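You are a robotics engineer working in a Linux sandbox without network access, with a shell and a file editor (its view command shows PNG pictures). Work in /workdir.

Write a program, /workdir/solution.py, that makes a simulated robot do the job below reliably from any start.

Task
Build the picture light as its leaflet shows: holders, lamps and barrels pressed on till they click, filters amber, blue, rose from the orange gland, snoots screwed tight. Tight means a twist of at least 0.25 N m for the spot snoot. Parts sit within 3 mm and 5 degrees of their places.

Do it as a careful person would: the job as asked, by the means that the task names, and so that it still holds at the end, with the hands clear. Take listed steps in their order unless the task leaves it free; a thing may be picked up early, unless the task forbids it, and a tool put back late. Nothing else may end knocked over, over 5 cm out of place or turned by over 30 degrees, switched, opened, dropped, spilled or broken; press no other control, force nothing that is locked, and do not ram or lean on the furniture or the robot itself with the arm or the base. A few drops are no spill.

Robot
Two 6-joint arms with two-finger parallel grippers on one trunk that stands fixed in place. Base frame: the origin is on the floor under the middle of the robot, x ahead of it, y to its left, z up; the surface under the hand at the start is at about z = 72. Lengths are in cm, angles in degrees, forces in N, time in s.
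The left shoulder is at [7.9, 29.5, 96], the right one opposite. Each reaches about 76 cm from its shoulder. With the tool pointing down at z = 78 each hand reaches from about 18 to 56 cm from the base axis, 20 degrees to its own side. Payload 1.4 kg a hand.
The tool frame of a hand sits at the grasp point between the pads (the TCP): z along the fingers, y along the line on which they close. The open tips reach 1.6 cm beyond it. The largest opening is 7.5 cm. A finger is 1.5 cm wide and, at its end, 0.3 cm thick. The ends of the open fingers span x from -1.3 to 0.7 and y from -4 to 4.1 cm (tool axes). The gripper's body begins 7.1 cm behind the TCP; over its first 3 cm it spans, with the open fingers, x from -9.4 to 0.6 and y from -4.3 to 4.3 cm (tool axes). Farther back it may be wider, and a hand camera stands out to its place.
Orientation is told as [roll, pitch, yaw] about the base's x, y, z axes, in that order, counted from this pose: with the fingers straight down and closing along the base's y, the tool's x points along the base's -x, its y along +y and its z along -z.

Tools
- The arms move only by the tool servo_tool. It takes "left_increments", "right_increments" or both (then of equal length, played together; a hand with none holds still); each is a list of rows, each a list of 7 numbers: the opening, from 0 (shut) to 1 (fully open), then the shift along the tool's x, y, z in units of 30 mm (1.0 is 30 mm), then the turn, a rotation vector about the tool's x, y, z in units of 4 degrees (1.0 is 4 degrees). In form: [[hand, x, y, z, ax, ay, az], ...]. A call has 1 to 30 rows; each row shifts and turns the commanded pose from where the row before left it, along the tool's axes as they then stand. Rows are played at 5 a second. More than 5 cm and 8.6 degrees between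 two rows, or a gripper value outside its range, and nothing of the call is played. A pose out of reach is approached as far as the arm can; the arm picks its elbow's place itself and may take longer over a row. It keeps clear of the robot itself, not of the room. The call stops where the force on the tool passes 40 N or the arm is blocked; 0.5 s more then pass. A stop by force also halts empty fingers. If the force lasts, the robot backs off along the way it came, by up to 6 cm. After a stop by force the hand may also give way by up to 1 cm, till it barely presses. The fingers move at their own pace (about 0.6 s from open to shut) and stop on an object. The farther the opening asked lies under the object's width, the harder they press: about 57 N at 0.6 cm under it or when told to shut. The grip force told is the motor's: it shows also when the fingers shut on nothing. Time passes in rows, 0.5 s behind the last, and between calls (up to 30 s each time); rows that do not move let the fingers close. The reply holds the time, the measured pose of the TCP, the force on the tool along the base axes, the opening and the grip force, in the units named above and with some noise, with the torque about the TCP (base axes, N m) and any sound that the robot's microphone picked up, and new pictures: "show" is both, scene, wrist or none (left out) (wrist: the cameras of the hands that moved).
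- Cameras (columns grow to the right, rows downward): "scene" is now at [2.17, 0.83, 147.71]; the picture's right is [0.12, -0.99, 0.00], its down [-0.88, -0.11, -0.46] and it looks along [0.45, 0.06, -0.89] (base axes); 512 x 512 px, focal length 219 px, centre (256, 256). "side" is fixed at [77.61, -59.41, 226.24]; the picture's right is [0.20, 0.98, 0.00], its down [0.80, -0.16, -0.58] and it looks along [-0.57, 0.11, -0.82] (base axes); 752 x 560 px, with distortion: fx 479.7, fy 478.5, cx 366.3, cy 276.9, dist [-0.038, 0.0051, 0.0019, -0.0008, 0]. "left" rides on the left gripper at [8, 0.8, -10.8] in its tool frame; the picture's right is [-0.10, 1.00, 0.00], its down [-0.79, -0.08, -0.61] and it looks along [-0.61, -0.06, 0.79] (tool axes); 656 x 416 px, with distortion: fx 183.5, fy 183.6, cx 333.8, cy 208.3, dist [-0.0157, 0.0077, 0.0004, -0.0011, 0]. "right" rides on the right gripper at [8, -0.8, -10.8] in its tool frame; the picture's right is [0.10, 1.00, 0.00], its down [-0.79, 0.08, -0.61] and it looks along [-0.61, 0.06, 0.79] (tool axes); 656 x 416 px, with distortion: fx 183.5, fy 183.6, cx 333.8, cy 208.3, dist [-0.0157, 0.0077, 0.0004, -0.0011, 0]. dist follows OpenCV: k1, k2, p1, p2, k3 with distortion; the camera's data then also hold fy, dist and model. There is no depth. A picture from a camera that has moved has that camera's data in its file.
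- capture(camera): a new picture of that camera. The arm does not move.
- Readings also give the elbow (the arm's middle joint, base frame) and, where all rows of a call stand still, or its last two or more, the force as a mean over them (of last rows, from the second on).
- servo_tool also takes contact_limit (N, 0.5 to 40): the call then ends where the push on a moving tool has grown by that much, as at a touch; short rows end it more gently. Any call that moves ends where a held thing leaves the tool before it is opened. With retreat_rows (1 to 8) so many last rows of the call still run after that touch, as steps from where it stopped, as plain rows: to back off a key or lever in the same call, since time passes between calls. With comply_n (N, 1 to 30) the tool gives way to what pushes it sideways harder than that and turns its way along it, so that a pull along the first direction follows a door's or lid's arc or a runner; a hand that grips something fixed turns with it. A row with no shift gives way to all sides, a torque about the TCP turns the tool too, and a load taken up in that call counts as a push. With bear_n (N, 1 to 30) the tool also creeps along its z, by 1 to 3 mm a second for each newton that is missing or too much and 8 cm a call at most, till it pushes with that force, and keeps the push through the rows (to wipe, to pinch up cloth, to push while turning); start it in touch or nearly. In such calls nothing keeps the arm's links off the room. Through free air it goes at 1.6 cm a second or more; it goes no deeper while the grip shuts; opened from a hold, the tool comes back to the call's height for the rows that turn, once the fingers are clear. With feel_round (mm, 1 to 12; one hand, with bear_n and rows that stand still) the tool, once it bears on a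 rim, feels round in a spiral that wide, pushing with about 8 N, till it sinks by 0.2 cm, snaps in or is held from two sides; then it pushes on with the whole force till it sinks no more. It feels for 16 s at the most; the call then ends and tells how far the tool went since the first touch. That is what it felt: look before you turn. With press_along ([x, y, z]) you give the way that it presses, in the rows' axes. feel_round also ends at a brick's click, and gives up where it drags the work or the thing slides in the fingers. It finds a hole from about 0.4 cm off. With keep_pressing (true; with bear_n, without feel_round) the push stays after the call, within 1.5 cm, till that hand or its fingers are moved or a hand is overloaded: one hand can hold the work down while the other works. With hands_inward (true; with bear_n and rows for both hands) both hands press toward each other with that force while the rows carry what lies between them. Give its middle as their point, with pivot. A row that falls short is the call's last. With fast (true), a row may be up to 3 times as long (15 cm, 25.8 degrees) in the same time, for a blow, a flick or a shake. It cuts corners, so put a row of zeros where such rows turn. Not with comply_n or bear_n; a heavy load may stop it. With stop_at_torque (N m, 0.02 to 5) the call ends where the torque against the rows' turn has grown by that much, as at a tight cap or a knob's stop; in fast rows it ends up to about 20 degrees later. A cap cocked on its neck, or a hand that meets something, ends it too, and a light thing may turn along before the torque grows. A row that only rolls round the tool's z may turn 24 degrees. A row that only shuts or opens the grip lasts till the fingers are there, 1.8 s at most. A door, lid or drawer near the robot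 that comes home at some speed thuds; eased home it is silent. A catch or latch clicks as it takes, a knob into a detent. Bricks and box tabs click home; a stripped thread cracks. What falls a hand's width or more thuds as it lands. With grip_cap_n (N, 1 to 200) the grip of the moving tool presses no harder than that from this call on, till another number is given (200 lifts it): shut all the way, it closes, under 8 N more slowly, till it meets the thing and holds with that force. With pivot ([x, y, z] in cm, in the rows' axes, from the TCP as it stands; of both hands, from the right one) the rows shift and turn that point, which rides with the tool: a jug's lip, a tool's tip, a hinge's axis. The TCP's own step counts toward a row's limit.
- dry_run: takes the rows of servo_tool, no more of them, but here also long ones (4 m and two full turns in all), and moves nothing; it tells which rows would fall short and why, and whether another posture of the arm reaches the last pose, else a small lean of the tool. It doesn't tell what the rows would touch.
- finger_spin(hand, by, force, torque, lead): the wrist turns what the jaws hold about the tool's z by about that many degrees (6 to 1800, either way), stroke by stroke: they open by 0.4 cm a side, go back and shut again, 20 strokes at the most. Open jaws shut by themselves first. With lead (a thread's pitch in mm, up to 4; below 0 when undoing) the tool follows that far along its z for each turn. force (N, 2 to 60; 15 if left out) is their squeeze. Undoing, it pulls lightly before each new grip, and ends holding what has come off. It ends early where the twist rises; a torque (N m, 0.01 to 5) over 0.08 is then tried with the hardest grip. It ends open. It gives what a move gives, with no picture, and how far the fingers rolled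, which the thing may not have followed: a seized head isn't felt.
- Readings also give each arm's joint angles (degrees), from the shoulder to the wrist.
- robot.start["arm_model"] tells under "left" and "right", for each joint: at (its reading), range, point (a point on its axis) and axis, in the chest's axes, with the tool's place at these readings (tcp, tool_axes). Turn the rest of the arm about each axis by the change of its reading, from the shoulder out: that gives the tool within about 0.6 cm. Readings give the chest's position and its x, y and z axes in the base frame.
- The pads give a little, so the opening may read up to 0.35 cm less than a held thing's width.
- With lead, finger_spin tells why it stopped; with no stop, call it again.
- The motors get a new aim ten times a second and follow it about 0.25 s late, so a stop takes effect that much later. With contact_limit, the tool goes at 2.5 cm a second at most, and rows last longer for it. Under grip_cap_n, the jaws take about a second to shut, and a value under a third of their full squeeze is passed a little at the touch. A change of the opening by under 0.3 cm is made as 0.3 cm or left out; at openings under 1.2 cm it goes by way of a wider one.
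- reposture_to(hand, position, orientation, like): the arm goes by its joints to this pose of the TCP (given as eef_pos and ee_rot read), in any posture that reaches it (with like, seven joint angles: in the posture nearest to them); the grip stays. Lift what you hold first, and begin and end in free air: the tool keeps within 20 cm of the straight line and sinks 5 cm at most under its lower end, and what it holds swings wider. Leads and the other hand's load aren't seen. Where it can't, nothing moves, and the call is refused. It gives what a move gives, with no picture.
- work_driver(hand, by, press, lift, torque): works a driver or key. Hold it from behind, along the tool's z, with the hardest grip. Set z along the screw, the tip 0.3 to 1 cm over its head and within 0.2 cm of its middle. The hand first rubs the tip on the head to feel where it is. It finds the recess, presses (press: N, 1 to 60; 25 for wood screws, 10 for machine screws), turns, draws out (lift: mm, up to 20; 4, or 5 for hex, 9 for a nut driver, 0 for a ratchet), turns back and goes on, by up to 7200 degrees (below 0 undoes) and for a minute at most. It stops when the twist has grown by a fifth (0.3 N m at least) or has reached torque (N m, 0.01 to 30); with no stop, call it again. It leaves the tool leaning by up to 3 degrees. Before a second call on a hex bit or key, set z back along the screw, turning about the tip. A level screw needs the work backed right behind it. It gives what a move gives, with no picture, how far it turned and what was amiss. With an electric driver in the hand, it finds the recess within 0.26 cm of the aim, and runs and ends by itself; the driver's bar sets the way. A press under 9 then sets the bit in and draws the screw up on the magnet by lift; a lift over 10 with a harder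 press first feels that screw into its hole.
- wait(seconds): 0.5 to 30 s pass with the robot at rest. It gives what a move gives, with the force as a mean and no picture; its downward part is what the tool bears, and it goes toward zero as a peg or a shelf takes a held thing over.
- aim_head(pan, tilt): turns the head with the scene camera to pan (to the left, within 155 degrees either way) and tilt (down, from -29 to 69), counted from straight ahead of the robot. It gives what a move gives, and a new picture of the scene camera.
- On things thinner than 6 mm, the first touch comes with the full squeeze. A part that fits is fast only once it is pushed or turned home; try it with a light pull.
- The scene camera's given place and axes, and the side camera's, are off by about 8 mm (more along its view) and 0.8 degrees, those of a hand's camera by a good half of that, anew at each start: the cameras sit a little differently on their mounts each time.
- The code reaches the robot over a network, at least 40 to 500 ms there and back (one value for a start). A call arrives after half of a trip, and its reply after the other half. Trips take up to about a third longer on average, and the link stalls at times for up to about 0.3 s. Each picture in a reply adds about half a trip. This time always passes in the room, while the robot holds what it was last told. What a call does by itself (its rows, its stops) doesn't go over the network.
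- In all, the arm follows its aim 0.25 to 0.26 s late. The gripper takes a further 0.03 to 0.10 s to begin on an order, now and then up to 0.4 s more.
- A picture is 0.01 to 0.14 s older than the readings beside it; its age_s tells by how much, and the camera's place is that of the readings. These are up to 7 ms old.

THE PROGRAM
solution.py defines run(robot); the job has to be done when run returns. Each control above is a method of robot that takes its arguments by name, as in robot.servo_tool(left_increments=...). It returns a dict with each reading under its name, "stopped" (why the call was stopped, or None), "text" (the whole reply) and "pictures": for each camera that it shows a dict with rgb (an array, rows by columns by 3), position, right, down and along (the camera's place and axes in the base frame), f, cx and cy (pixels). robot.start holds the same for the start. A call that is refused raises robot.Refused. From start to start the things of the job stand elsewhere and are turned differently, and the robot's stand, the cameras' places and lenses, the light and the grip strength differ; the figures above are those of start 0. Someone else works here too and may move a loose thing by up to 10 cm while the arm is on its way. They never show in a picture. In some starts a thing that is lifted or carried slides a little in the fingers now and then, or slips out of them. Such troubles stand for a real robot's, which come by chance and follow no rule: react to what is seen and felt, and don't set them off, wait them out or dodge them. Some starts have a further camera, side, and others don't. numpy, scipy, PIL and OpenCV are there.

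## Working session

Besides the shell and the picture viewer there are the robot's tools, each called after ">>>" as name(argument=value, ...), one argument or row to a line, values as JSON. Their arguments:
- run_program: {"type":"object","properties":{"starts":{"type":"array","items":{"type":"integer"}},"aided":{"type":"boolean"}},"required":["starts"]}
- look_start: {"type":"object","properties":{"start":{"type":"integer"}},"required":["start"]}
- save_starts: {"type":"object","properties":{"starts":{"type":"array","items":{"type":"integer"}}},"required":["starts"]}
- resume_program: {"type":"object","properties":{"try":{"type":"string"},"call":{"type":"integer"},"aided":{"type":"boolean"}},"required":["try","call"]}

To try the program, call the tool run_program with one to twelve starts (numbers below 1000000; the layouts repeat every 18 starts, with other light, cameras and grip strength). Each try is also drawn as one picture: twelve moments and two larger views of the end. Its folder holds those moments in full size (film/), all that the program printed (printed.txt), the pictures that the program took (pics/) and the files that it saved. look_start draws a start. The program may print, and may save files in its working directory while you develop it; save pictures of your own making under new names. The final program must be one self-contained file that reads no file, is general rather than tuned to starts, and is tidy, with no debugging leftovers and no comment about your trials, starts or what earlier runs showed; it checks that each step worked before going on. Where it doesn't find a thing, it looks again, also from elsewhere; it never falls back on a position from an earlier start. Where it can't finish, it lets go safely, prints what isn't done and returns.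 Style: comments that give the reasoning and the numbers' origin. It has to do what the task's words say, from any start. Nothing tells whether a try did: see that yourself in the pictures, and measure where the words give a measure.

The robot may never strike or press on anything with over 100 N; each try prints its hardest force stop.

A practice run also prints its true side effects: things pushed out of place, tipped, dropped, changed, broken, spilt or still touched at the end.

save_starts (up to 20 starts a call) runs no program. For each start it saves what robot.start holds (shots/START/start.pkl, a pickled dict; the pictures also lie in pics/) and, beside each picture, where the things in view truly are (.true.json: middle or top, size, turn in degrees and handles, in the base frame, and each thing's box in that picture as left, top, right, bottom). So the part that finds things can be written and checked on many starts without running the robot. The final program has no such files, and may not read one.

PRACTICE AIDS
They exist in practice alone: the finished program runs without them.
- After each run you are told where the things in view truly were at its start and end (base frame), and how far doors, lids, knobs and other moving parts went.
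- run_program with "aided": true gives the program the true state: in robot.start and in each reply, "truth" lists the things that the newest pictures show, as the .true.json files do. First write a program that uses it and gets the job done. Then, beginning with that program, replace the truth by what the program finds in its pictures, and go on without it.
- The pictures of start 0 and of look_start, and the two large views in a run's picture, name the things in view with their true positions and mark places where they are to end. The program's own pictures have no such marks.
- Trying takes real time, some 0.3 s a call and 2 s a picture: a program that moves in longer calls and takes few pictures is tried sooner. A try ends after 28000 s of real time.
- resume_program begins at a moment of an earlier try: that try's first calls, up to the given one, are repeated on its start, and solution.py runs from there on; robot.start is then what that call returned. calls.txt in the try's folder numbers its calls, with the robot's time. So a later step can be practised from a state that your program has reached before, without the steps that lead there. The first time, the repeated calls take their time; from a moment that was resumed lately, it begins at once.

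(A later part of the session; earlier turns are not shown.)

```bash
cd /workdir; cat dev/src/40_arm.py dev/src/45_motion.py dev/src/48_travel.py dev/src/50_calib.py
```

```text
# ---------------------------------------------------------------------------
# The arms: what the readings truly mean
# ---------------------------------------------------------------------------

# The true joints differ from the read ones by an offset, found anew at each start, and by
# two small terms that belong to the build (fitted to camera poses): a sag under the weight
# that a joint carries, in degrees per N m, and a share of the joint's lag behind its aim.
SAG = np.array([0, 0.05, -0.08, 0.5, 1.4, 0])
PLAY = np.array([-0.35, -0.08, -0.05, -0.08, -0.15, -0.1])
LINK_WEIGHTS = np.array([14.7, 9.8, 4.4, 3.9, 7.8])  # N


def sag(base, joints):
    frames = joint_frames(base, joints)
    at = [frame[:3, 3] for frame in frames]
    middles = np.array([(at[1] + at[2]) / 2, (at[2] + at[3]) / 2, at[3], at[4], at[5] + 6.5 * frames[6][:3, 2]])
    torques = [np.cross(middles[max(k - 1, 0):] - at[k], -Z).T @ LINK_WEIGHTS[max(k - 1, 0):]
               @ frames[k][:3, axis] / 100 for k, axis in enumerate(JOINT_AXES)]
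    return SAG * torques


def read_pose(reply, side):
    rotation = Rotation.from_euler("xyz", reply[side + "_ee_rot"], degrees=True).as_matrix()
    return pose(reply[side + "_eef_pos"], rotation @ FINGERS_DOWN)


class State:
    """An arm's readings at one moment."""

    def __init__(self, side, base, reply, aim):
        self.read = read_pose(reply, side)
        self.joints = backward(base, self.read)
        self.lag = np.zeros(6) if aim is None else backward(base, aim) - self.joints
        self.bend = sag(base, self.joints) + PLAY * np.clip(self.lag, -1, 1)
        self.width, self.grip = reply[side + "_width"], reply[side + "_grip_force"]
        self.force = np.array(reply.get(side + "_mean force", reply[side + "_contact_force"]))
        self.torque = np.array(reply[side + "_torque"])


class ArmModel:
    """One arm's geometry with its errors: joint offsets, the camera's mounting, the stand."""

    # Usual size and spread of the errors (cm and degrees), fitted to pictures of the bar.
    USUAL = np.array([0] * 12 + [0, 0, -0.5, 0, -0.7, 0])
    SPREAD = np.array([1.5, 0.5, 1, 2, 2, 2.2] + [0.4] * 3 + [0.3] * 3 + [0.2, 0.25, 0.3, 0.25, 0.25, 0.01])

    def __init__(self, side, start):
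        self.side = side
        swing_axis, shoulder = start["arm_model"][side]["point"][:2]
        self.given_base = pose(np.round(start["chest position"], 1) + [*swing_axis[:2], shoulder[2]])
        picture = start["pictures"][side]
        axes = Rotation.from_matrix(np.stack([picture[k] for k in ("right", "down", "along")], 1))
        self.given_mount = inverse(read_pose(start, side)) @ pose(picture["position"], axes.as_matrix())
        self.adopt(self.USUAL)

    def adopt(self, errors):
        self.errors = errors
        self.mount, self.base = nudged(self.given_mount, errors[6:12]), nudged(self.given_base, errors[12:])

    def true_pose(self, state):
        return forward(self.base, state.joints + state.bend + self.errors[:6])

# How far a joint that has slid comes to rest short of its aim (degrees), and the motors'
# springs (N m a degree). Both were measured; the springs by pressing on the board.
FRICTION = np.array([0.33, 1.15, 1.0, 0.75, 0.6, 0.65])
SPRINGS = np.radians([80, 80, 80, 10, 10, 10])


class Trouble(Exception):
    """A step did not go as planned; the caller looks again and plans anew."""


class Arm(ArmModel):
    """An arm that is told true poses: it allows for the readings' errors and for friction."""

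    def __init__(self, robot, side):
        super().__init__(side, robot.start)
        self.robot, self.aim, self.opening, self.other, self.held = robot, None, FULL_OPENING, None, None
        self.outward, self.clicks = 1 if side == "left" else -1, 0
        self.task, self.failed = None, []  # the tool pose that it now works at, and those where work failed
        self.lags = FRICTION.copy()  # the wrist's, which vary, are learnt in use
        self.read(robot.start)

    def read(self, reply):
        self.reply, self.state = reply, State(self.side, self.given_base, reply, self.aim)

    @property
    def joints(self):
        return self.state.joints + self.state.bend + self.errors[:6]

    @property
    def tool(self):
        return forward(self.base, self.joints)

    def call(self, control, **arguments):
        reply = getattr(self.robot, control)(**arguments)
        self.clicks += "snap" in reply["text"]
        self.read(reply)
        self.other.read(reply)
        return reply

    def forget_aim(self):
        """Where the commanded pose is not known, make it the read one."""
        self.aim = self.state.read
        self.call("reposture_to", hand=self.side, position=self.reply[self.side + "_eef_pos"],
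                  orientation=self.reply[self.side + "_ee_rot"])

    def trust(self, view):
        """Shift the model so that it has the hand where this fitted view has it."""
        self.base = view.tool @ inverse(self.true_pose(view.state)) @ self.base

    def lead(self, joints, point, push, twist=0.0):
        """How far ahead to aim the joints to push down at a point (N) and twist about it (N m)."""
        slopes = jacobian(self.base, joints, point)
        return (-push * np.degrees(slopes[2]) / 100 + twist * slopes[5]) / SPRINGS

    def aims_along(self, path, stride, push=0.0):
        """The angles to command so that the true joints go through the path's corners."""
        corners = [self.joints, *path]
        steps = [corners[0]]
        for first, last in zip(corners, corners[1:]):
            tools = forward(self.base, np.linspace(first, last, 9))
            length = np.linalg.norm(np.diff(tools[:, :3, 3], axis=0), axis=1).max()
            angle = np.linalg.norm(to_vector(tools[1:, :3, :3] @ inverse(tools[:-1])[:, :3, :3]), axis=1).max()
            count = int(np.ceil(8 * max(length / stride, angle / (2 * stride), 1e-3)))
            steps.extend(np.linspace(first, last, count + 1)[1:])
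        aims, ahead, resting = [], np.zeros(6), steps[0]
        for step in steps[1:]:
            # A joint that is to move is aimed ahead by its friction; the others rest.
            moving = np.abs(step - resting) > 0.1
            ahead = np.where(moving, FRICTION * np.sign(step - resting), ahead)
            resting = np.where(moving, step, resting)
            lead = ahead + self.lead(step, forward(self.base, step)[:3, 3], push)
            aims.append(step - self.errors[:6] - sag(self.base, step) - PLAY * np.clip(lead, -1, 1) + lead)
        return np.array(aims)

    def row(self, first, last):
        step = inverse(first) @ last
        return np.r_[self.opening / FULL_OPENING, step[:3, 3] / 3, to_vector(step[:3, :3]) / 4].tolist()

    def allows(self, path):
        """Ask the robot whether it would go this way, or stop short of its own body."""
        aims = self.aims_along(path, 4.0)
        chosen = np.unique(np.linspace(0, len(aims) - 1, 30).round().astype(int))
        poses = [self.aim, *forward(self.given_base, aims[chosen])]
        rows = [self.row(first, last) for first, last in zip(poses, poses[1:])]
        return "fall short" not in self.robot.dry_run(**{self.side + "_increments": rows})["text"]

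    def send(self, aims, rest, **options):
        """Command these angles one after the other, then rest some rows for the arm to settle."""
        poses = [self.aim]
        for aim in forward(self.given_base, np.reshape(aims, (-1, 6))):
            first, step = poses[-1], inverse(poses[-1]) @ aim
            # A row may be 5 cm and 8.6 degrees long.
            count = int(max(np.linalg.norm(step[:3, 3]) / 4.8, np.linalg.norm(to_vector(step[:3, :3])) / 8.4)) + 1
            poses += [between(first, aim, (k + 1) / count) for k in range(count)]
        poses += poses[-1:] * rest
        for first in range(0, len(poses) - 1, 30):
            batch = poses[first:first + 31]
            self.aim = batch[-1]
            rows = [self.row(before, after) for before, after in zip(batch, batch[1:])]
            reply = self.call("servo_tool", **{self.side + "_increments": rows}, **options)
            if reply["stopped"] or "out of reach" in reply["text"]:
                # Either leaves the commanded poses of both arms elsewhere than they were sent.
                self.forget_aim()
                self.other.forget_aim()
                raise Trouble(reply["stopped"] or "a pose was out of reach")
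        return reply

    def follow(self, path, stride=4.0, rest=3, push=0.0, **options):
        """Go through these true joint angles, `stride` cm a row."""
        return self.send(self.aims_along(path, stride, push), rest, **options)

    def line_to(self, *goals):
        """The joints along straight lines from the tool through the goals."""
        tools = [self.tool]
        for goal in goals:
            first, step = tools[-1], inverse(tools[-1]) @ goal
            count = int(max(np.linalg.norm(step[:3, 3]) / 1.5, np.linalg.norm(to_vector(step[:3, :3])) / 7)) + 1
            tools += [between(first, goal, (k + 1) / count) for k in range(count)]
        path = backward(self.base, np.array(tools[1:]))
        if joint_room(path).min() < -4:
            raise Trouble("a straight way leaves the arm's reach")
        return list(path)

    def grip(self, opening, force=200):
        self.opening = min(opening, FULL_OPENING)
        return self.send([], 4, grip_cap_n=force)

    def view(self):
        return View(self, self.robot.capture(camera=self.side)["pictures"][self.side], self.state)


def leaning(arm, place, lean, yaw):
    """The tool at a place, turned by yaw and leaning away from the arm's base."""
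    out = turn(2, heading(place - arm.base[:3, 3]))
    return pose(place, out @ turn(1, -lean) @ out.T @ turn(2, yaw) @ FINGERS_DOWN)

def surroundings(board):
    """What stands round the board, as generous blocks in the board's frame."""
    leaflets = Solid([(x, y, z) for x in (-46, 46) for y, z in ((17.5, -1.2), (33.7, 25.8), (45, 25.8), (45, -1.2))], UNKNOWN)
    return [Thing("leaflets", board.frame, [leaflets]),
            Thing("bench", board.frame, [block(40, 120, -8, 32, UNKNOWN, at=(-69, 0))]),
            Thing("twine", board.frame, [block(16, 14, -1.2, 16, UNKNOWN, at=(58, 31))])]


CHEST = Thing("chest", pose(), [block(30, 80, 84, 94, HAND, at=(-2, 0))])
# The robot will not take a hand nearer to its trunk than this block lets these balls
# (centre in the tool frame, radius) come; both were fitted to what dry_run answers.
TRUNK = Thing("trunk", pose(), [block(25.4, 81, 0, 85.1, HAND)])
HAND_BALLS = np.array([[-2.4, 2.1, -4.7, 8.3], [-2.4, -2.1, -4.7, 8.3], [-6.2, 0, -16.5, 6.2], [11.6, 0, -12.9, 2.2]])


def trunk_room(arm, joints):
    centres = apply(forward(arm.given_base, joints - arm.errors[:6]), HAND_BALLS[:, :3])
    beyond = np.abs(centres) - TRUNK.corners.max(0)
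    return (np.linalg.norm(np.maximum(beyond, 0), axis=-1) - HAND_BALLS[:, 3]).min(-1)


def limbs(arm):
    frames = joint_frames(arm.base, arm.joints)
    held = [arm.held.at(frames[6] @ arm.held.grip)] if arm.held else []
    return [Thing("hand", frames[6], hand_solids(arm.state.width)), *held,
            *(Thing("arm", frames[k], solids) for k, solids in LIMBS.items())]


def arm_room(arm, joints, width, things, carried=np.zeros((0, 3)), enough=3.0):
    """The room that the arm has at these joints, with carried points given in the tool frame."""
    frames = joint_frames(arm.base, joints)
    points = apply(frames[6], np.concatenate([hand_points(width), carried]))
    balls = np.concatenate([apply(frames[k], centres) for k, centres in LIMB_BALLS.items()], -2)
    radii = np.r_[np.zeros(points.shape[-2]), np.full(balls.shape[-2], 4.5)]
    return clearance(np.concatenate([points, balls], -2), things, radii, enough)


def route(arm, goal, things, carried=np.zeros((0, 3))):
    """Corners of a short way to the goal joints that keeps clear of the things."""
    start, width = arm.joints, max(arm.state.width, arm.opening)
    ends = arm_room(arm, np.array([start, goal]), width, things, carried)

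    def clear(corners):
        steps = np.concatenate([np.linspace(first, last, int(np.abs(last - first).max() / 2.5) + 2)
                                for first, last in zip(corners, corners[1:])])
        # The way needs 2.5 cm of room; next to an end that has less, it may have less too.
        places = forward(arm.base, steps)[:, :3, 3]
        needed = np.minimum(2.5, np.minimum(
            ends[0] - 0.2 + 0.3 * np.linalg.norm(places - places[0], axis=1),
            ends[1] - 0.2 + 0.3 * np.linalg.norm(places - places[-1], axis=1)))
        return (trunk_room(arm, steps).min() >= min(trunk_room(arm, steps[[0, -1]]).min() - 0.3, 1)
                and np.all(arm_room(arm, steps, width, things, carried) >= needed))

    def tucked(joints, share):
        return joints + share * (np.array([joints[0], 0, 100, 55, 0, joints[5]]) - joints)

    def raised(joints, degrees):
        return joints + degrees * np.array([0, -1, 0.3, 0.5, 0, 0])

    def detours(joints):
        corners = [joints, *(tucked(joints, share) for share in (0.3, 0.6, 1)),
                   *(raised(joints, degrees) for degrees in (8, 16, 28))]
        corners += [backward(arm.base, shifted(forward(arm.base, joints), [0, 0, up])) for up in (5, 10)]
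        return [corner for corner in corners if joint_room(corner) >= min(joint_room(joints), 0)]

    ways = [[start, first, last, goal] for first in detours(start) for last in detours(goal)]
    ways.sort(key=lambda way: np.abs(np.diff(way, axis=0) * [1, 1, 1, 0.6, 0.6, 0.5]).max(1).sum())
    ways = ([start, *(corner for before, corner in zip(way, way[1:]) if corner is not before)] for way in ways)
    for way in islice(filter(clear, ways), 12):
        if arm.allows(way[1:]):
            return way[1:]
    raise Trouble("no clear way leads there")


def viewpoints(arm, target, distance, lean, yaw):
    """Joints that show the target in the clear part of the picture, nearest to the wish first."""
    leans, yaws, extra = (grid.ravel() for grid in np.meshgrid(
        np.arange(-20, 61, 10), np.arange(-130, 131, 10), [0, 4, 9]))
    axes = turn(2, yaws) @ turn(1, -leans) @ FINGERS_DOWN
    # 16 degrees off the fingers' direction, the target shows 45 rows above their tips.
    sight = arm.given_mount[:3, 3] + np.outer(distance + extra, turn(1, -16) @ Z)
    joints = backward(arm.base, pose(target - (axes @ sight[..., None])[..., 0], axes))
    cost = np.abs(leans - lean) + 0.5 * np.abs(yaws - yaw) + 4 * extra
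    order = np.argsort(cost, kind="stable")
    return joints[order[joint_room(joints[order]) > 3]]

# ---------------------------------------------------------------------------
# Finding the bar and the board, and with them the arms' errors
# ---------------------------------------------------------------------------

BARE_BOARD = Thing("board", pose([40, 0, BOARD_TOP]), [block(200, 200, -1, 0, WOOD)])


def flat_pose(numbers):
    return pose([numbers[0], numbers[1], BOARD_TOP], turn(2, numbers[2]))


def ground(height, cell=0.5):
    """A grid of points at this height over all that the arms can reach."""
    return np.stack(np.meshgrid(np.arange(5, 85, cell), np.arange(-70, 70, cell), [height],
                                indexing="ij"), -1)[:, :, 0]


def wood_and_white(view, points):
    """Which of the points show wood, which white, and which lie in the picture at all."""
    pixels = view.pixels(points)
    seen = view.inside(pixels)
    red, green, blue = np.moveaxis(view.sample(pixels) + 1, -1, 0)
    # Under all casts the board's blue is 0.4 to 0.65 of its red; the floor has less green.
    wood = seen & (blue < 0.72 * red) & (blue > 0.33 * red) & (green > 0.72 * red)
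    white = seen & (blue > 0.78 * red) & (green > (np.median(green[wood]) if wood.any() else 255))
    return wood, white, seen


def best_match(points, layers, size):
    """Lay a pattern on the grid at all places and turns; gives the best score and its pose.

    Each layer is (evidence, weight, function that tells the pattern's cells from how far
    they lie along and across). Both patterns lie roughly across the robot.
    """
    cell = points[1, 0, 0] - points[0, 0, 0]
    span = np.arange(-int(size / cell), int(size / cell) + 1) * cell
    offsets = np.stack(np.meshgrid(span, span, indexing="ij"), -1)
    matches = []
    for yaw in np.arange(-114, -65, 1.5):
        along, across = np.abs(np.moveaxis(offsets @ turn(2, yaw)[:2, :2], -1, 0))
        masks = [cells(along, across) for _, _, cells in layers]
        score = sum(cv2.filter2D(evidence.astype(np.float32), -1, weight * mask / mask.sum(), borderType=0)
                    for (evidence, weight, _), mask in zip(layers, masks))
        matches.append((score.max(), *points[np.unravel_index(score.argmax(), score.shape)][:2], yaw))
    return max(matches)[0], np.array(max(matches)[1:])


def spot_bar(view):
    """How well and where this view shows the bar: a white strip with three slots, amid wood."""
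    points = ground(BOARD_TOP + BAR_HEIGHT)
    wood, white, seen = wood_and_white(view, points)
    return best_match(points, [
        (1.0 * white - wood, 1, lambda x, y: (x < 16.5) & (y < 3.4)),
        (1.0 * wood - white, 1, lambda x, y: (x < 20) & (y < 7.5) & ((x > 17.5) | (y > 5))),
        (seen & ~white, 0.7, lambda x, y: (x < 16) & (y < 0.8) & (np.abs(wrapped(x, PITCH)) < 1.8))], 22)


def spot_board(views):
    """Where the views together have the board: a field of wood with none round it."""
    points = ground(BOARD_TOP)
    woods, _, seen = np.sum([wood_and_white(view, points) for view in views], 0)
    share = woods / np.maximum(seen, 1)
    return best_match(points, [
        (share, 1, lambda x, y: (x < 39.6) & (y < 15.8) & (y > 13)),
        (share, 1, lambda x, y: (x < 39.6) & (y < 15.8) & (x > 37)),
        (share, -1, lambda x, y: (x < 39.6) & (y < 18.5) & (y > 15.8)),
        (share, -1, lambda x, y: (x < 42.5) & (y < 15.8) & (x > 39.6))], 48)[1]


class Calibration:
    """Fits both arms' errors and the places of the bar and the board to the pictures."""

    def __init__(self, arms):
        self.arms = arms
        self.bar, self.board = (Thing(kind, pose()) for kind in ("bar", "board"))
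        self.numbers = np.r_[ArmModel.USUAL, ArmModel.USUAL, np.zeros(6)]
        self.spread = np.r_[ArmModel.SPREAD, ArmModel.SPREAD, [10.0] * 6]

    def cameras(self, views, numbers):
        for arm, errors in zip(self.arms, (numbers[:18], numbers[18:36])):
            arm.adopt(errors)
        return [view.arm.true_pose(view.state) @ view.arm.mount for view in views]

    def improve(self, views, misses, scale):
        prior = np.r_[ArmModel.USUAL, ArmModel.USUAL, self.numbers[36:]]
        self.numbers = robust_step(misses, self.numbers, self.spread, scale, prior)
        self.cameras([], self.numbers)
        self.bar.frame, self.board.frame = flat_pose(self.numbers[36:39]), flat_pose(self.numbers[39:])
        for view in views:
            view.place()

    def begin(self, views):
        """A first fit, from the outlines. Tells whether each arm saw the bar twice."""
        scores, places = (np.array(column) for column in zip(*map(spot_bar, views)))
        # A full match scores 2.7. Before this fit, true matches agree within some 7 cm.
        agreeing = (np.linalg.norm(places[:, None, :2] - places[:, :2], axis=-1) < 7) & (scores > 1)
        chosen = agreeing[np.argmax(agreeing @ scores)]
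        spotted = [(view, place) for view, place, good in zip(views, places, chosen) if good]
        if any(sum(view.arm is arm for view, _ in spotted) < 2 for arm in self.arms):
            return False
        self.numbers[36:39] = np.median(places[chosen], 0)
        slots = np.array([[-PITCH, 0, BAR_HEIGHT], [PITCH, 0, BAR_HEIGHT]])
        targets = np.array([view.pixels(apply(flat_pose(place), slots)) for view, place in spotted])

        def misses(numbers):
            points = apply(flat_pose(numbers[36:39]), slots)
            cameras = self.cameras([view for view, _ in spotted], numbers)
            return (np.array([view.pixels(points, camera)
                              for (view, _), camera in zip(spotted, cameras)]) - targets).ravel()

        for scale in (15, 8, 5, 5):
            self.improve(views, misses, scale)
        self.refine(views, (8, 6, 4, 3), [self.bar])
        self.numbers[39:] = spot_board(views)
        self.board.frame = flat_pose(self.numbers[39:])
        self.refine(views, (9, 7, 5, 4, 3, 2), [self.bar, self.board])
        return True

    def refine(self, views, reaches, things, others=()):
        """Fit the edges of the bar, or of bar and board; gives each view's share that fits."""
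        around = [*others, self.bar, self.board if self.board in things else BARE_BOARD]
        for reach in reaches:
            edges = [[Edges(view, thing, around, reach, 6) for thing in things] for view in views]

            def by_view(numbers):
                frames = flat_pose(numbers[36:39]), flat_pose(numbers[39:])
                cameras = self.cameras(views, numbers)
                return [np.concatenate([own.misses(frame, camera) for own, frame in zip(pair, frames)])
                        for pair, camera in zip(edges, cameras)]

            self.improve(views, lambda numbers: np.concatenate(by_view(numbers)), max(reach / 2.5, 0.7))
        return np.array([np.sum(np.abs(misses) < 1) / max(sum(own.shown for own in pair), 1)
                         for misses, pair in zip(by_view(self.numbers), edges)])
```

```bash
cd /workdir; cat dev/src/55_bench.py dev/src/60_plan.py dev/src/70_handling.py
```

```text
# ---------------------------------------------------------------------------
# What is known of the bench, and moving among the things on it
# ---------------------------------------------------------------------------

class Bench:
    """The arms, the bar with what is built on it, and the loose parts."""

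    def __init__(self, robot):
        self.arms = left, right = Arm(robot, "left"), Arm(robot, "right")
        left.other, right.other = right, left
        self.calibration = Calibration(self.arms)
        self.bar, self.board = self.calibration.bar, self.calibration.board
        self.table = Thing("table", pose(), [block(90, 200, 64, TABLE_TOP, TABLE, at=(50, 0))])
        self.stations = [{}, {}, {}]  # for each slot of the bar, its parts by kind
        self.loose = []
        self.neighbours = []  # other people's things, between which a part may have fallen
        self.around = []  # what else must not be touched
        self.last_place = None  # where a part that goes missing was last known to be

    @property
    def built(self):
        return [part for station in self.stations for part in station.values()]

    @property
    def missing(self):
        """The kinds of the parts whose places are not known, one entry for each part."""
        known = [part.kind for part in (*self.built, *self.loose, *(arm.held for arm in self.arms if arm.held))]
        return [kind for kind in KINDS for _ in range((1 if kind in FILTERS else 3) - known.count(kind))]

    def scene(self, *but):
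        """All that the cameras are expected to see, but for the things named."""
        things = [self.table, self.board, self.bar, *self.built, *self.loose, *self.neighbours]
        return [thing for thing in things if not any(thing is other for other in but)]

    def obstacles(self, arm):
        return [*self.scene(), *self.around, CHEST, *limbs(arm.other)]

    def move(self, arm, joints, rest=3):
        """Take the arm, with what it holds, round everything to these joints."""
        carried = np.zeros((0, 3)) if arm.held is None else apply(arm.held.grip, arm.held.corners[::3])
        arm.follow(route(arm, joints, self.obstacles(arm), carried), 4.0 if arm.held is None else 3.0, rest)

    def travel(self, arm, joints):
        self.clear_away(arm.other)
        self.move(arm, joints)

    def clear_away(self, arm):
        """Park the arm at its own side, high enough for the other one to pass."""
        parked = np.array([25.0 * arm.outward, -22, 106, 75, 0, 0])
        if np.abs(arm.joints - parked).max() > 6:
            arm.adopt(arm.errors)
            self.move(arm, parked, rest=0)

    def look_at(self, arm, target, distance, lean, yaw):
        """A picture of the target from about the wished side, or None if there is no way to take one."""
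        if not arm.other.held:
            self.clear_away(arm.other)
        arm.adopt(arm.errors)
        choices = viewpoints(arm, np.array(target, float), distance, lean, yaw)[:200]
        roomy = (arm_room(arm, choices, FULL_OPENING, self.obstacles(arm)) >= 2.5) & (trunk_room(arm, choices) > 1)
        for joints in choices[roomy][:4]:
            try:
                self.move(arm, joints)
                return arm.view()
            except Trouble:
                continue
        return None

# ---------------------------------------------------------------------------
# Planning: which hand takes a part how, and whether it must be put down on the way
# ---------------------------------------------------------------------------

# A way to hold a part: the fingers close across the z axis of `frame`, from one of the
# azimuths round it. The frame's origin lies `depth` down the pads, which read `width`.
Hold = namedtuple("Hold", "frame depth width azimuths", defaults=[np.arange(0, 360, 10)])
# hold: the one with which the part is mounted
# socket, seat: the part that takes it, and its own underside's height in that part's frame
# entry: how far above its seat its end meets the socket's rim
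# tilt:  degrees that its top leans away from the arm as it enters. With one edge low it
#        finds the rim from twice as far off; a peg and a ring need opposite edges low.
# leans: the hand's least and greatest lean at the seat, from the part's axis. Between them
#        the camera sees the socket past the part.
Kind = namedtuple("Kind", "hold socket seat entry tilt leans")
FILTER = Kind(Hold(pose(1.3 * Z), 1.15, 4.6), "barrel", 4.35, 0.6, 0, (0, 35))
KINDS = {"holder": Kind(Hold(pose(4.5 * Z), 0.6, 4.9), "bar", 1.45, 1.15, -4, (0, 50)),
         "lamp": Kind(Hold(pose(3.25 * Z), 0.4, 3.38), "holder", 5.05, 0.5, -3, (-20, 45)),
         "barrel": Kind(Hold(pose(3.6 * Z), 0.4, 4.88), "holder", 5.0, 0.95, 5, (10, 50)),
         "amber": FILTER, "blue": FILTER, "rose": FILTER,
         "snoot": Kind(Hold(pose(1.4 * Z), 0.6, 5.58), "barrel", 4.2, 0.75, 4, (10, 45))}
# To draw a holder out of a corner: across its foot either way, or from end to end.
SPARE_HOLDS = [Hold(pose(1.85 * Z), 0.8, 5.1, (90, 270)), Hold(pose(1.85 * Z), 0.8, 2.4, (0, 180)),
               Hold(pose(2.975 * Z, turn(0, 90)), 0.4, 5.85, (0, 180))]
KEYED = ("holder", "lamp")  # their plugs are oblong, and go in either way round
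CLICKING = ("holder", "lamp", "barrel")
FILTERS = ("amber", "blue", "rose")  # in their order from the gland
# The ways in which a part rests: tilt of its axis, turn about that axis, and the risk
# (as a cost) that it falls over or rolls when it is put down so.
RESTS = {"holder": [(0, 0, 3), (68, 90, 0), (92, 0, 0.5), (180, 0, np.inf)],
         "lamp": [(0, 0, np.inf), (68, 90, 1), (180, 0, np.inf)],
         "barrel": [(0, 0, 0), (90, 0, 3), (180, 0, 1)], "snoot": [(0, 0, 0), (90, 0, 4), (180, 0, 1)],
         **{colour: [(0, 0, 0), (90, 0, 6), (180, 0, 1)] for colour in FILTERS}}
APPROACH = 6.0  # cm that the hand comes straight down
# The cost of one more grasp, and of standing a lamp on a holder for it, against that of a cramped grasp.
PUTTING_DOWN, STANDING_BY = 2.5, 10


def resting(kind, tilt, roll):
    """The part's pose when it rests on the plane z = 0 with its middle over the origin."""
    part = Thing(kind, pose(rotation=turn(1, tilt) @ turn(2, roll)))
    return shifted(part.frame, -np.r_[part.middle[:2], apply(part.frame, part.corners)[:, 2].min()])


def grip_at(hold, lean, azimuth):
    """The part's pose in the tool frame (or a stack of them) when it is held so."""
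    axes = turn(2, azimuth) @ turn(1, -lean) @ FINGERS_DOWN
    return inverse(hold.frame @ pose(-axes @ [-0.3, 0, hold.depth], axes))  # the pads' middle is at x = -0.3


def grips_of(kind, hold):
    azimuth, lean = (grid.ravel() for grid in np.meshgrid(hold.azimuths, np.arange(-175, 180, 10)))
    grips = grip_at(hold, lean, azimuth)
    # No wider piece of the part, such as a holder's foot, may come between the fingers.
    hand = Thing("hand", pose(), hand_solids(hold.width + 0.3))
    return grips[clearance(apply(grips, outline(SHAPES[kind], 1.2) if kind == "holder" else Thing(kind, pose()).corners), [hand]) > 0]


def lean_of(grips):
    """The hand's lean from the part's axis, positive where it lowers the camera."""
    return np.degrees(np.arctan2(-grips[..., 0, 2], -grips[..., 2, 2]))


def cramp(bench, arm, tools, opening, but):
    """How risky it is to work at these tool poses, coming from above (inf: impossible)."""
    costs = np.full(len(tools), np.inf)
    live = np.flatnonzero(tools[:, 2, 2] < -0.45)  # leaning further, the hand's body meets the board
    poses = np.stack([shifted(tools[live], up * Z) for up in (0, 1.5, APPROACH + 1)], 1)
    joints = backward(arm.base, poses)
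    reach, trunk = joint_room(joints).min(1), trunk_room(arm, joints).min(1)
    kept = (reach > 0) & (trunk > 0.3)
    live, poses, joints, reach, trunk = (values[kept] for values in (live, poses, joints, reach, trunk))
    if not len(live):
        return costs
    floors = [bench.table, bench.board]
    others = [*bench.scene(*but, *floors), *bench.around, CHEST]
    fingers = apply(poses, finger_points(opening))
    # The fingers come to within 2 mm of where they are sent; the body's model is rougher.
    room = np.minimum(clearance(fingers, others).min(1),
                      clearance(apply(poses, BODY_POINTS), floors + others).min(1) - 0.3)
    floor = clearance(fingers[:, 0], floors)
    tilt = angle_between(poses[:, 0, :3, 2], -Z)
    cost = (4 * np.exp(-room / 0.5) + 0.7 * np.exp(-floor / 0.3) + 2 * np.exp(-reach / 5) + 4 * np.exp(-trunk)
            + (tilt / 60)**2 + (joints[:, 0, 4] / 60)**2 + (joints[:, 0, 5] / 200)**2)
    for step in (inverse(failed) @ poses[:, 0] for failed in arm.failed):
        cost += 4 * np.exp(-np.sum(step[:, :3, 3]**2, 1) / 9 - (3 - np.trace(step[:, :3, :3], axis1=1, axis2=2)) / 0.2)
    costs[live] = np.where((room > 0.15) & (floor > 0), cost, np.inf)
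    return costs


def pick_opening(hold):
    return min(hold.width + 2.2, FULL_OPENING)


def seat_of(bench, kind, slot):
    """Where the part belongs: upright in its socket as that now stands."""
    socket = bench.bar.frame @ pose([(slot - 1) * PITCH, 0, 0]) if kind == "holder" else \
        bench.stations[slot][KINDS[kind].socket].frame
    place = socket[:3, 3] + socket[:3, 2] * KINDS[kind].seat
    return pose(place, turn(2, heading(socket[:3, 0])))


def tilted(arm, kind, frame):
    """The frame with the tilt that this kind of part has as it enters."""
    across = unit(np.cross(Z, frame[:3, 3] - arm.base[:3, 3]))
    return nudged(frame, np.r_[0, 0, 0, KINDS[kind].tilt * across])


def seat_costs(bench, arm, kind, slot, grips, keyed=True):
    """For each grip, the cost of mounting the part with it, and the part's turn that gives it."""
    least, most = KINDS[kind].leans
    lean = lean_of(grips)
    excess = np.abs(lean - np.clip(lean, least, most))
    usable = np.flatnonzero(excess < 9)
    keyed = keyed and kind in KEYED
    turns = np.arange(0, 360, 180 if keyed else 10)
    seats = seat_of(bench, kind, slot) @ pose(rotation=turn(2, turns))
    entries = np.array([tilted(arm, kind, shifted(seat, [0, 0, KINDS[kind].entry])) for seat in seats])
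    own, costs = bench.stations[slot].values(), np.full((len(grips), len(turns)), np.inf)
    # A round part's grips differ only in their lean, so one of each is worked out.
    _, first, same = np.unique((np.arange(len(grips)) if keyed else lean)[usable].round(1),
                               return_index=True, return_inverse=True)
    if len(usable):
        tools = [(frames @ inverse(grips[usable[first]])[:, None]).reshape(-1, 4, 4) for frames in (seats, entries)]
        worst = np.maximum(*(cramp(bench, arm, poses, KINDS[kind].hold.width + 1.4, own) for poses in tools))
        costs[usable] = worst.reshape(len(first), -1)[same]
    # The lower the camera, the less it tells of how far off the socket is.
    costs += ((np.maximum(lean - 25, 0) / 14)**2 + (excess / 4)**2)[:, None]
    return costs.min(1), turns[costs.argmin(1)]


def free_spots(bench, but, count=10):
    """Places on the bare board with the most room round them, some way apart."""
    local = np.stack(np.meshgrid(np.arange(-36, 29, 1.5), np.arange(-11, 11.1, 1.5), [0.5]), -1).reshape(-1, 3)
    spots = apply(bench.board.frame, local)
    racks = Thing("racks", bench.board.frame, bench.board.solids[1:])
    room = clearance(spots[:, None], [racks, *bench.scene(*but, bench.table, bench.board)], enough=7)
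    room -= 0.01 * np.hypot(spots[:, 0] - 36, spots[:, 1] / 2)  # rather where both hands work at ease
    along, behind, _ = apply(inverse(bench.bar.frame), spots).T
    room[(np.abs(along) < 21) & (behind > 0)] = 0  # the light will grow in front of these
    chosen = []
    while len(chosen) < count and room.max() > 3.4:
        chosen.append(spots[room.argmax()] - 0.5 * Z)
        room[np.linalg.norm(spots - chosen[-1], axis=1) < 5] = 0
    return chosen


def handling(bench, part, frames, grips, hold, slant=0.4):
    """The cost of taking or leaving the part at these poses: by pose, arm and grip."""
    tools = frames[:, None] @ inverse(grips)
    # Unless the fingers close about level, the upper one comes down on the part.
    slants = np.abs(tools[..., 2, 1])
    level = slants < slant
    costs = np.full((len(frames), 2, len(grips)), np.inf)
    for k, arm in enumerate(bench.arms):
        costs[:, k][level] = cramp(bench, arm, tools[level], pick_opening(hold), [part]) + (slants[level] / 0.25)**2
    return costs


class Plan:
    """The cost still to come of holding a part with each arm and grip, on its way to a slot.

    With no slot, the part is only to get to an open place.
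    """

    def __init__(self, bench, part, slot):
        self.bench, self.part, self.slot, self.hold = bench, part, slot, KINDS[part.kind].hold
        self.grips = grips_of(part.kind, self.hold)
        self.costs = np.full((2, len(self.grips)), np.inf) if slot is None else \
            np.array([seat_costs(bench, arm, part.kind, slot, self.grips)[0] for arm in bench.arms])
        leans = lean_of(self.grips).round()
        self.alike = leans == np.unique(leans)[:, None]
        if part.kind == "lamp" and part.middle[2] < BOARD_TOP + 5:
            # On the floor, the turn of its plug is not known; an unlucky one means standing it on a holder.
            self.pool(lambda costs: np.minimum(costs, costs.min(1, keepdims=True) + STANDING_BY).mean(1))
        self.stops, self.onward = np.zeros((0, 4, 4)), np.zeros(0)

    def pool(self, summary):
        """Give the grips that differ only by a turn of the part one cost."""
        for same in self.alike:
            self.costs[:, same] = summary(self.costs[:, same])[:, None]

    def allow_stops(self):
        """Add the ways by which the part is put down and taken anew, up to three times."""
        kind, spots, frames, risks = self.part.kind, free_spots(self.bench, [self.part]), [], []
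        for tilt, roll, risk in RESTS[kind]:
            headings = [0] if kind not in KEYED and tilt in (0, 180) else np.arange(0, 360 if tilt else 180, 22.5)
            rests = pose(rotation=turn(2, np.array(headings))) @ resting(kind, tilt, roll)
            if risk < np.inf:
                frames += [shifted(rests, spot) for spot in spots]
                risks += [risk] * (len(rests) * len(spots))
        self.stops = np.concatenate(frames)
        moves = np.concatenate([handling(self.bench, self.part, some, self.grips, self.hold, 0.05) for some in frames])
        for _ in range(3):
            later = moves + (0 if self.slot is None else self.costs)
            self.onward = later.min((1, 2)) + risks + PUTTING_DOWN
            self.costs = np.minimum(self.costs, (moves + self.onward[:, None, None]).min(0))
            if kind != "holder":
                self.pool(lambda costs: costs.min(1))

    def first_grasp(self):
        """The whole cost, and the arm, hold and grip with which to take the part where it lies."""
        options = []
        for hold in [self.hold, *SPARE_HOLDS * (self.part.kind == "holder" and len(self.stops) > 0)]:
            grips = self.grips if hold is self.hold else grips_of(self.part.kind, hold)
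            picks = handling(self.bench, self.part, self.part.frame[None], grips, hold)[0]
            costs = picks + self.costs if hold is self.hold else np.full(picks.shape, np.inf)
            if self.part.kind == "holder" and len(self.stops):
                # Its grips that do not close level on a stop have not been weighed yet.
                for k in np.argsort(picks.min(0))[:min(np.isfinite(picks.min(0)).sum(), 30)]:
                    onward = handling(self.bench, self.part, self.stops, grips[[k]], hold)[..., 0] + self.onward[:, None]
                    costs[:, k] = np.minimum(costs[:, k], picks[:, k] + onward.min(0) + 1)
            side, k = np.unravel_index(costs.argmin(), costs.shape)
            options.append((costs.min(), self.bench.arms[side], hold, grips[k]))
        return min(options, key=lambda option: option[0])

    def best_stop(self, arm):
        """The cost and the pose of the best place for the arm to put the part down, as it now holds it."""
        if not len(self.stops):
            self.allow_stops()
        # What is round rests at any turn about its axis, and so does a lamp on its side.
        spins = pose(rotation=turn(2, np.arange(0, 360, 180 if self.part.kind == "holder" else 10)))
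        costs = handling(self.bench, self.part, self.stops, self.part.grip @ spins, self.part.hold)[:, self.bench.arms.index(arm)]
        totals = costs + np.minimum(self.onward, 99)[:, None]
        stop, k = np.unravel_index(totals.argmin(), totals.shape)
        return totals.min(), self.stops[stop] @ inverse(spins[k])

# ---------------------------------------------------------------------------
# Taking a part and putting it down
# ---------------------------------------------------------------------------

LYING = (0.6, 0.6, 0.05, 0.3, 0.3, 8)  # how far a resting part may be off where it was seen


def stand_up(bench):
    """Set all that is built upright on the bar."""
    for slot, station in enumerate(bench.stations):
        for kind, part in station.items():
            part.frame = seat_of(bench, kind, slot)


def see_held(bench, view, fresh=False):
    """Measure how the held part sits in the fingers. Tells whether it shows there.

    One picture hardly tells the distance. So a part fresh from the board is taken to be at
    the height that it had there, and later it is taken to slide only downwards.
    """
    held = view.arm.held
    axes = turn(2, heading(view.tool[:3, 1]) - 90)
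    fits = []
    for sunk, swung in [(0, 0), (0, 0), (0.5, 0), (1, 0), *((sunk, swung) for sunk in (0, 0.6) for swung in (-24, -12, 12, 24))]:
        # The grasp tells the part's tilt better than a picture does, so at first it is kept.
        spread = ((0.3, 0.3, 0.03) if fresh else (0.02, 0.1, 0.3)) + ((2, 2, 3) if fits else (0.2, 0.4, 1 + 2 * fresh))
        held.frame = shifted(view.tool @ pose(rotation=turn(1, swung)) @ held.grip, -sunk * Z)
        pivot = pose((held.frame @ held.hold.frame)[:3, 3], axes)
        share = fit_things([view], [held], bench.scene(), spread, (5, 4, 3, 2, 1.5), pivot)
        fits.append((share + 0.15 * (not fits) + 0.08 * (len(fits) == 1), inverse(view.tool) @ held.frame))
        if len(fits) > 1 and max(fit[0] for fit in fits) > 0.7:
            break
    note("held", held.kind, np.round([fit[0] for fit in fits], 2), "lean", lean_of(max(fits, key=lambda fit: fit[0])[1]).round(1), "moved", max(fits, key=lambda fit: fit[0])[1][:3, 3] - held.grip[:3, 3])
    share, grip = max(fits, key=lambda fit: fit[0])
    held.grip = grip if share > 0.35 else held.grip
    held.frame = view.tool @ held.grip
    return share > 0.35


def look_round(bench, arm, fresh=False):
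    """A picture from where the arm is, by which its model and its hold are set right."""
    view = arm.view()
    if arm.held:
        see_held(bench, view, fresh)
    fit_camera(view, [bench.bar, bench.board], [*bench.scene(), *filter(None, [arm.held])])
    arm.trust(view)
    return view


def see_plug(bench, arm):
    """Hold the lamp out to the other camera, to learn how its plug is turned.

    The reflector hides the plug from above, and on the board it stands in its own shade.
    """
    lamp = arm.held
    bench.travel(arm, backward(arm.base, pose([38, 0, 104], turn(2, -80 * arm.outward) @ turn(1, -95) @ FINGERS_DOWN)))
    lamp.frame = arm.tool @ lamp.grip
    view = bench.look_at(arm.other, lamp.frame[:3, 3], 16, 60, 100 * arm.outward)
    if view is None:
        raise Trouble("the other camera cannot get to see the lamp's plug")
    seen = Thing("lamp", lamp.frame, lamp.solids[1:3])
    shifts = lattice(0.9, 0.06) @ lamp.frame[:3, :3].T
    seen.frame = shifted(seen.frame, shifts[edge_match([view], seen, limbs(arm), shifts).argmax()])
    fit_things([view], [seen], limbs(arm), (0.1, 0.1, 0.1, 5, 5, 1), (3, 3, 2, 1.5), seen.frame @ pose(Z))
    # The plug is white on the dull end of the reflector.
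    pixels = view.pixels(apply(seen.frame, lattice(1.5, 0.05) + Z))
    spins = np.arange(0, 180, 1.5)
    paints = np.array([cast(view.eye, view.rays(pixels), [lamp.at(seen.frame @ pose(rotation=turn(2, spin)))])[1] for spin in spins])
    inner = np.isin(paints, (WHITE, DULL)).all(0)
    likeness = np.corrcoef(view.sample(pixels[inner]).mean(1), paints[:, inner] == WHITE)[0, 1:]
    note("plug", spins[likeness.argmax()], likeness.max().round(2), likeness.min().round(2), seen.frame[:3, 3] - lamp.frame[:3, 3])
    if likeness.max() < 0.35:
        raise Trouble("the lamp's plug does not show clearly")
    lamp.grip = lamp.grip @ pose(rotation=turn(2, spins[likeness.argmax()]))


def go_above(bench, arm, tool, height):
    """Travel to a height over the tool pose, and make sure that the robot would go on down."""
    arm.task = tool
    bench.travel(arm, backward(arm.base, shifted(tool, height * Z)))
    if not arm.allows(arm.line_to(shifted(tool, -0.2 * Z))):
        raise Trouble("the robot will not take its hand there")


def reach_for(arm, tool):
    """Bring the open hand down to the tool pose, again if it stops off it."""
    aim = tool
    for _ in range(3):
        arm.follow(arm.line_to(shifted(aim, 2 * Z), aim), 1.0, contact_limit=20)
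        miss = arm.tool[:3, 3] - tool[:3, 3]
        note("reach", miss)
        if abs(miss[2]) < 0.2 and np.linalg.norm(miss) < 0.4:
            return
        aim = shifted(aim, -0.7 * np.clip(miss, -0.4, 0.4))
    if np.linalg.norm(miss) > 0.6:
        raise Trouble("the hand is held up on its way")


def recognise(bench, view, part):
    """Fit the part anew where it lies, give or take a centimetre. Returns how well it shows."""
    others, before = [Thing("desk", bench.board.frame), *bench.scene(part)], part.frame
    shifts = lattice(1, 0.08)
    scores = edge_match([view], part, others, shifts) - 0.05 * np.linalg.norm(shifts, axis=1)
    part.frame = shifted(part.frame, shifts[scores.argmax()])
    round_and_upright = part.kind != "holder" and abs(part.frame[2, 2]) > 0.99
    fit_things([view], [part], others, (*LYING[:5], 0.01 if round_and_upright else LYING[5]), (5, 4, 3, 2, 1.5))
    note("seen", edge_match([view], part, others, np.zeros((1, 3))).round(2), part.frame[:3, 3] - before[:3, 3], to_vector(part.frame[:3, :3] @ before[:3, :3].T))
    return edge_match([view], part, others, np.zeros((1, 3)))[0]


def take(bench, arm, part, hold, grip, least_score):
    """Go to the part, see that it is still there, grasp it and lift it."""
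    part.hold, part.tries, arm.opening = hold, 0, pick_opening(hold)
    go_above(bench, arm, part.frame @ inverse(grip), APPROACH)
    score = recognise(bench, look_round(bench, arm), part)
    # Till it is safe in the fingers, the part counts as missing.
    bench.loose.remove(part)
    bench.last_place = part.middle
    if score < least_score:
        raise Trouble(f"the {part.kind} is not where it was")
    reach_for(arm, part.frame @ inverse(grip))
    arm.grip(0)
    note("width", arm.state.width)
    if abs(arm.state.width - part.hold.width) > 0.45:
        raise Trouble(f"the fingers did not close on the {part.kind} as planned")
    # The fingers draw the part to their middle and square it to their faces.
    grip = inverse(arm.tool) @ part.frame
    centre = grip @ part.hold.frame
    squared = nudged(centre, np.r_[0, -centre[1, 3], 0, np.degrees(np.cross(centre[:3, 2], unit(centre[:3, 2] * [1, 0, 1])))])
    part.grip, arm.held = squared @ inverse(centre) @ grip, part
    arm.follow(arm.line_to(shifted(arm.tool, [0, 0, 4])), 1.5)
    arm.task = bench.last_place = None
    look_round(bench, arm, fresh=True)


def let_go(arm):
    """Open the fingers a little and lift them off."""
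    width, arm.held = arm.state.width, None
    arm.grip(width + 1.4)
    arm.follow(arm.line_to(shifted(arm.tool, APPROACH * Z)), 1.5)
    arm.task = None


def put_down(bench, arm, frame):
    part = arm.held
    go_above(bench, arm, frame @ inverse(part.grip), 4)
    look_round(bench, arm)
    tool = frame @ inverse(part.grip)
    arm.follow(arm.line_to(shifted(tool, [0, 0, 1]), shifted(tool, [0, 0, -0.25])), 0.7, contact_limit=20)
    miss = arm.tool[:3, 3] - tool[:3, 3]
    note("put down", miss)
    if miss[2] > 0.6:
        raise Trouble(f"something lies under the {part.kind}")
    part.frame = shifted(frame, miss * [1, 1, 0])
    bench.loose.append(part)
    let_go(arm)
    if recognise(bench, look_round(bench, arm), part) < 0.45:
        bench.loose.remove(part)
        bench.last_place = part.middle
        raise Trouble(f"the {part.kind} did not stay as it was put down")
```

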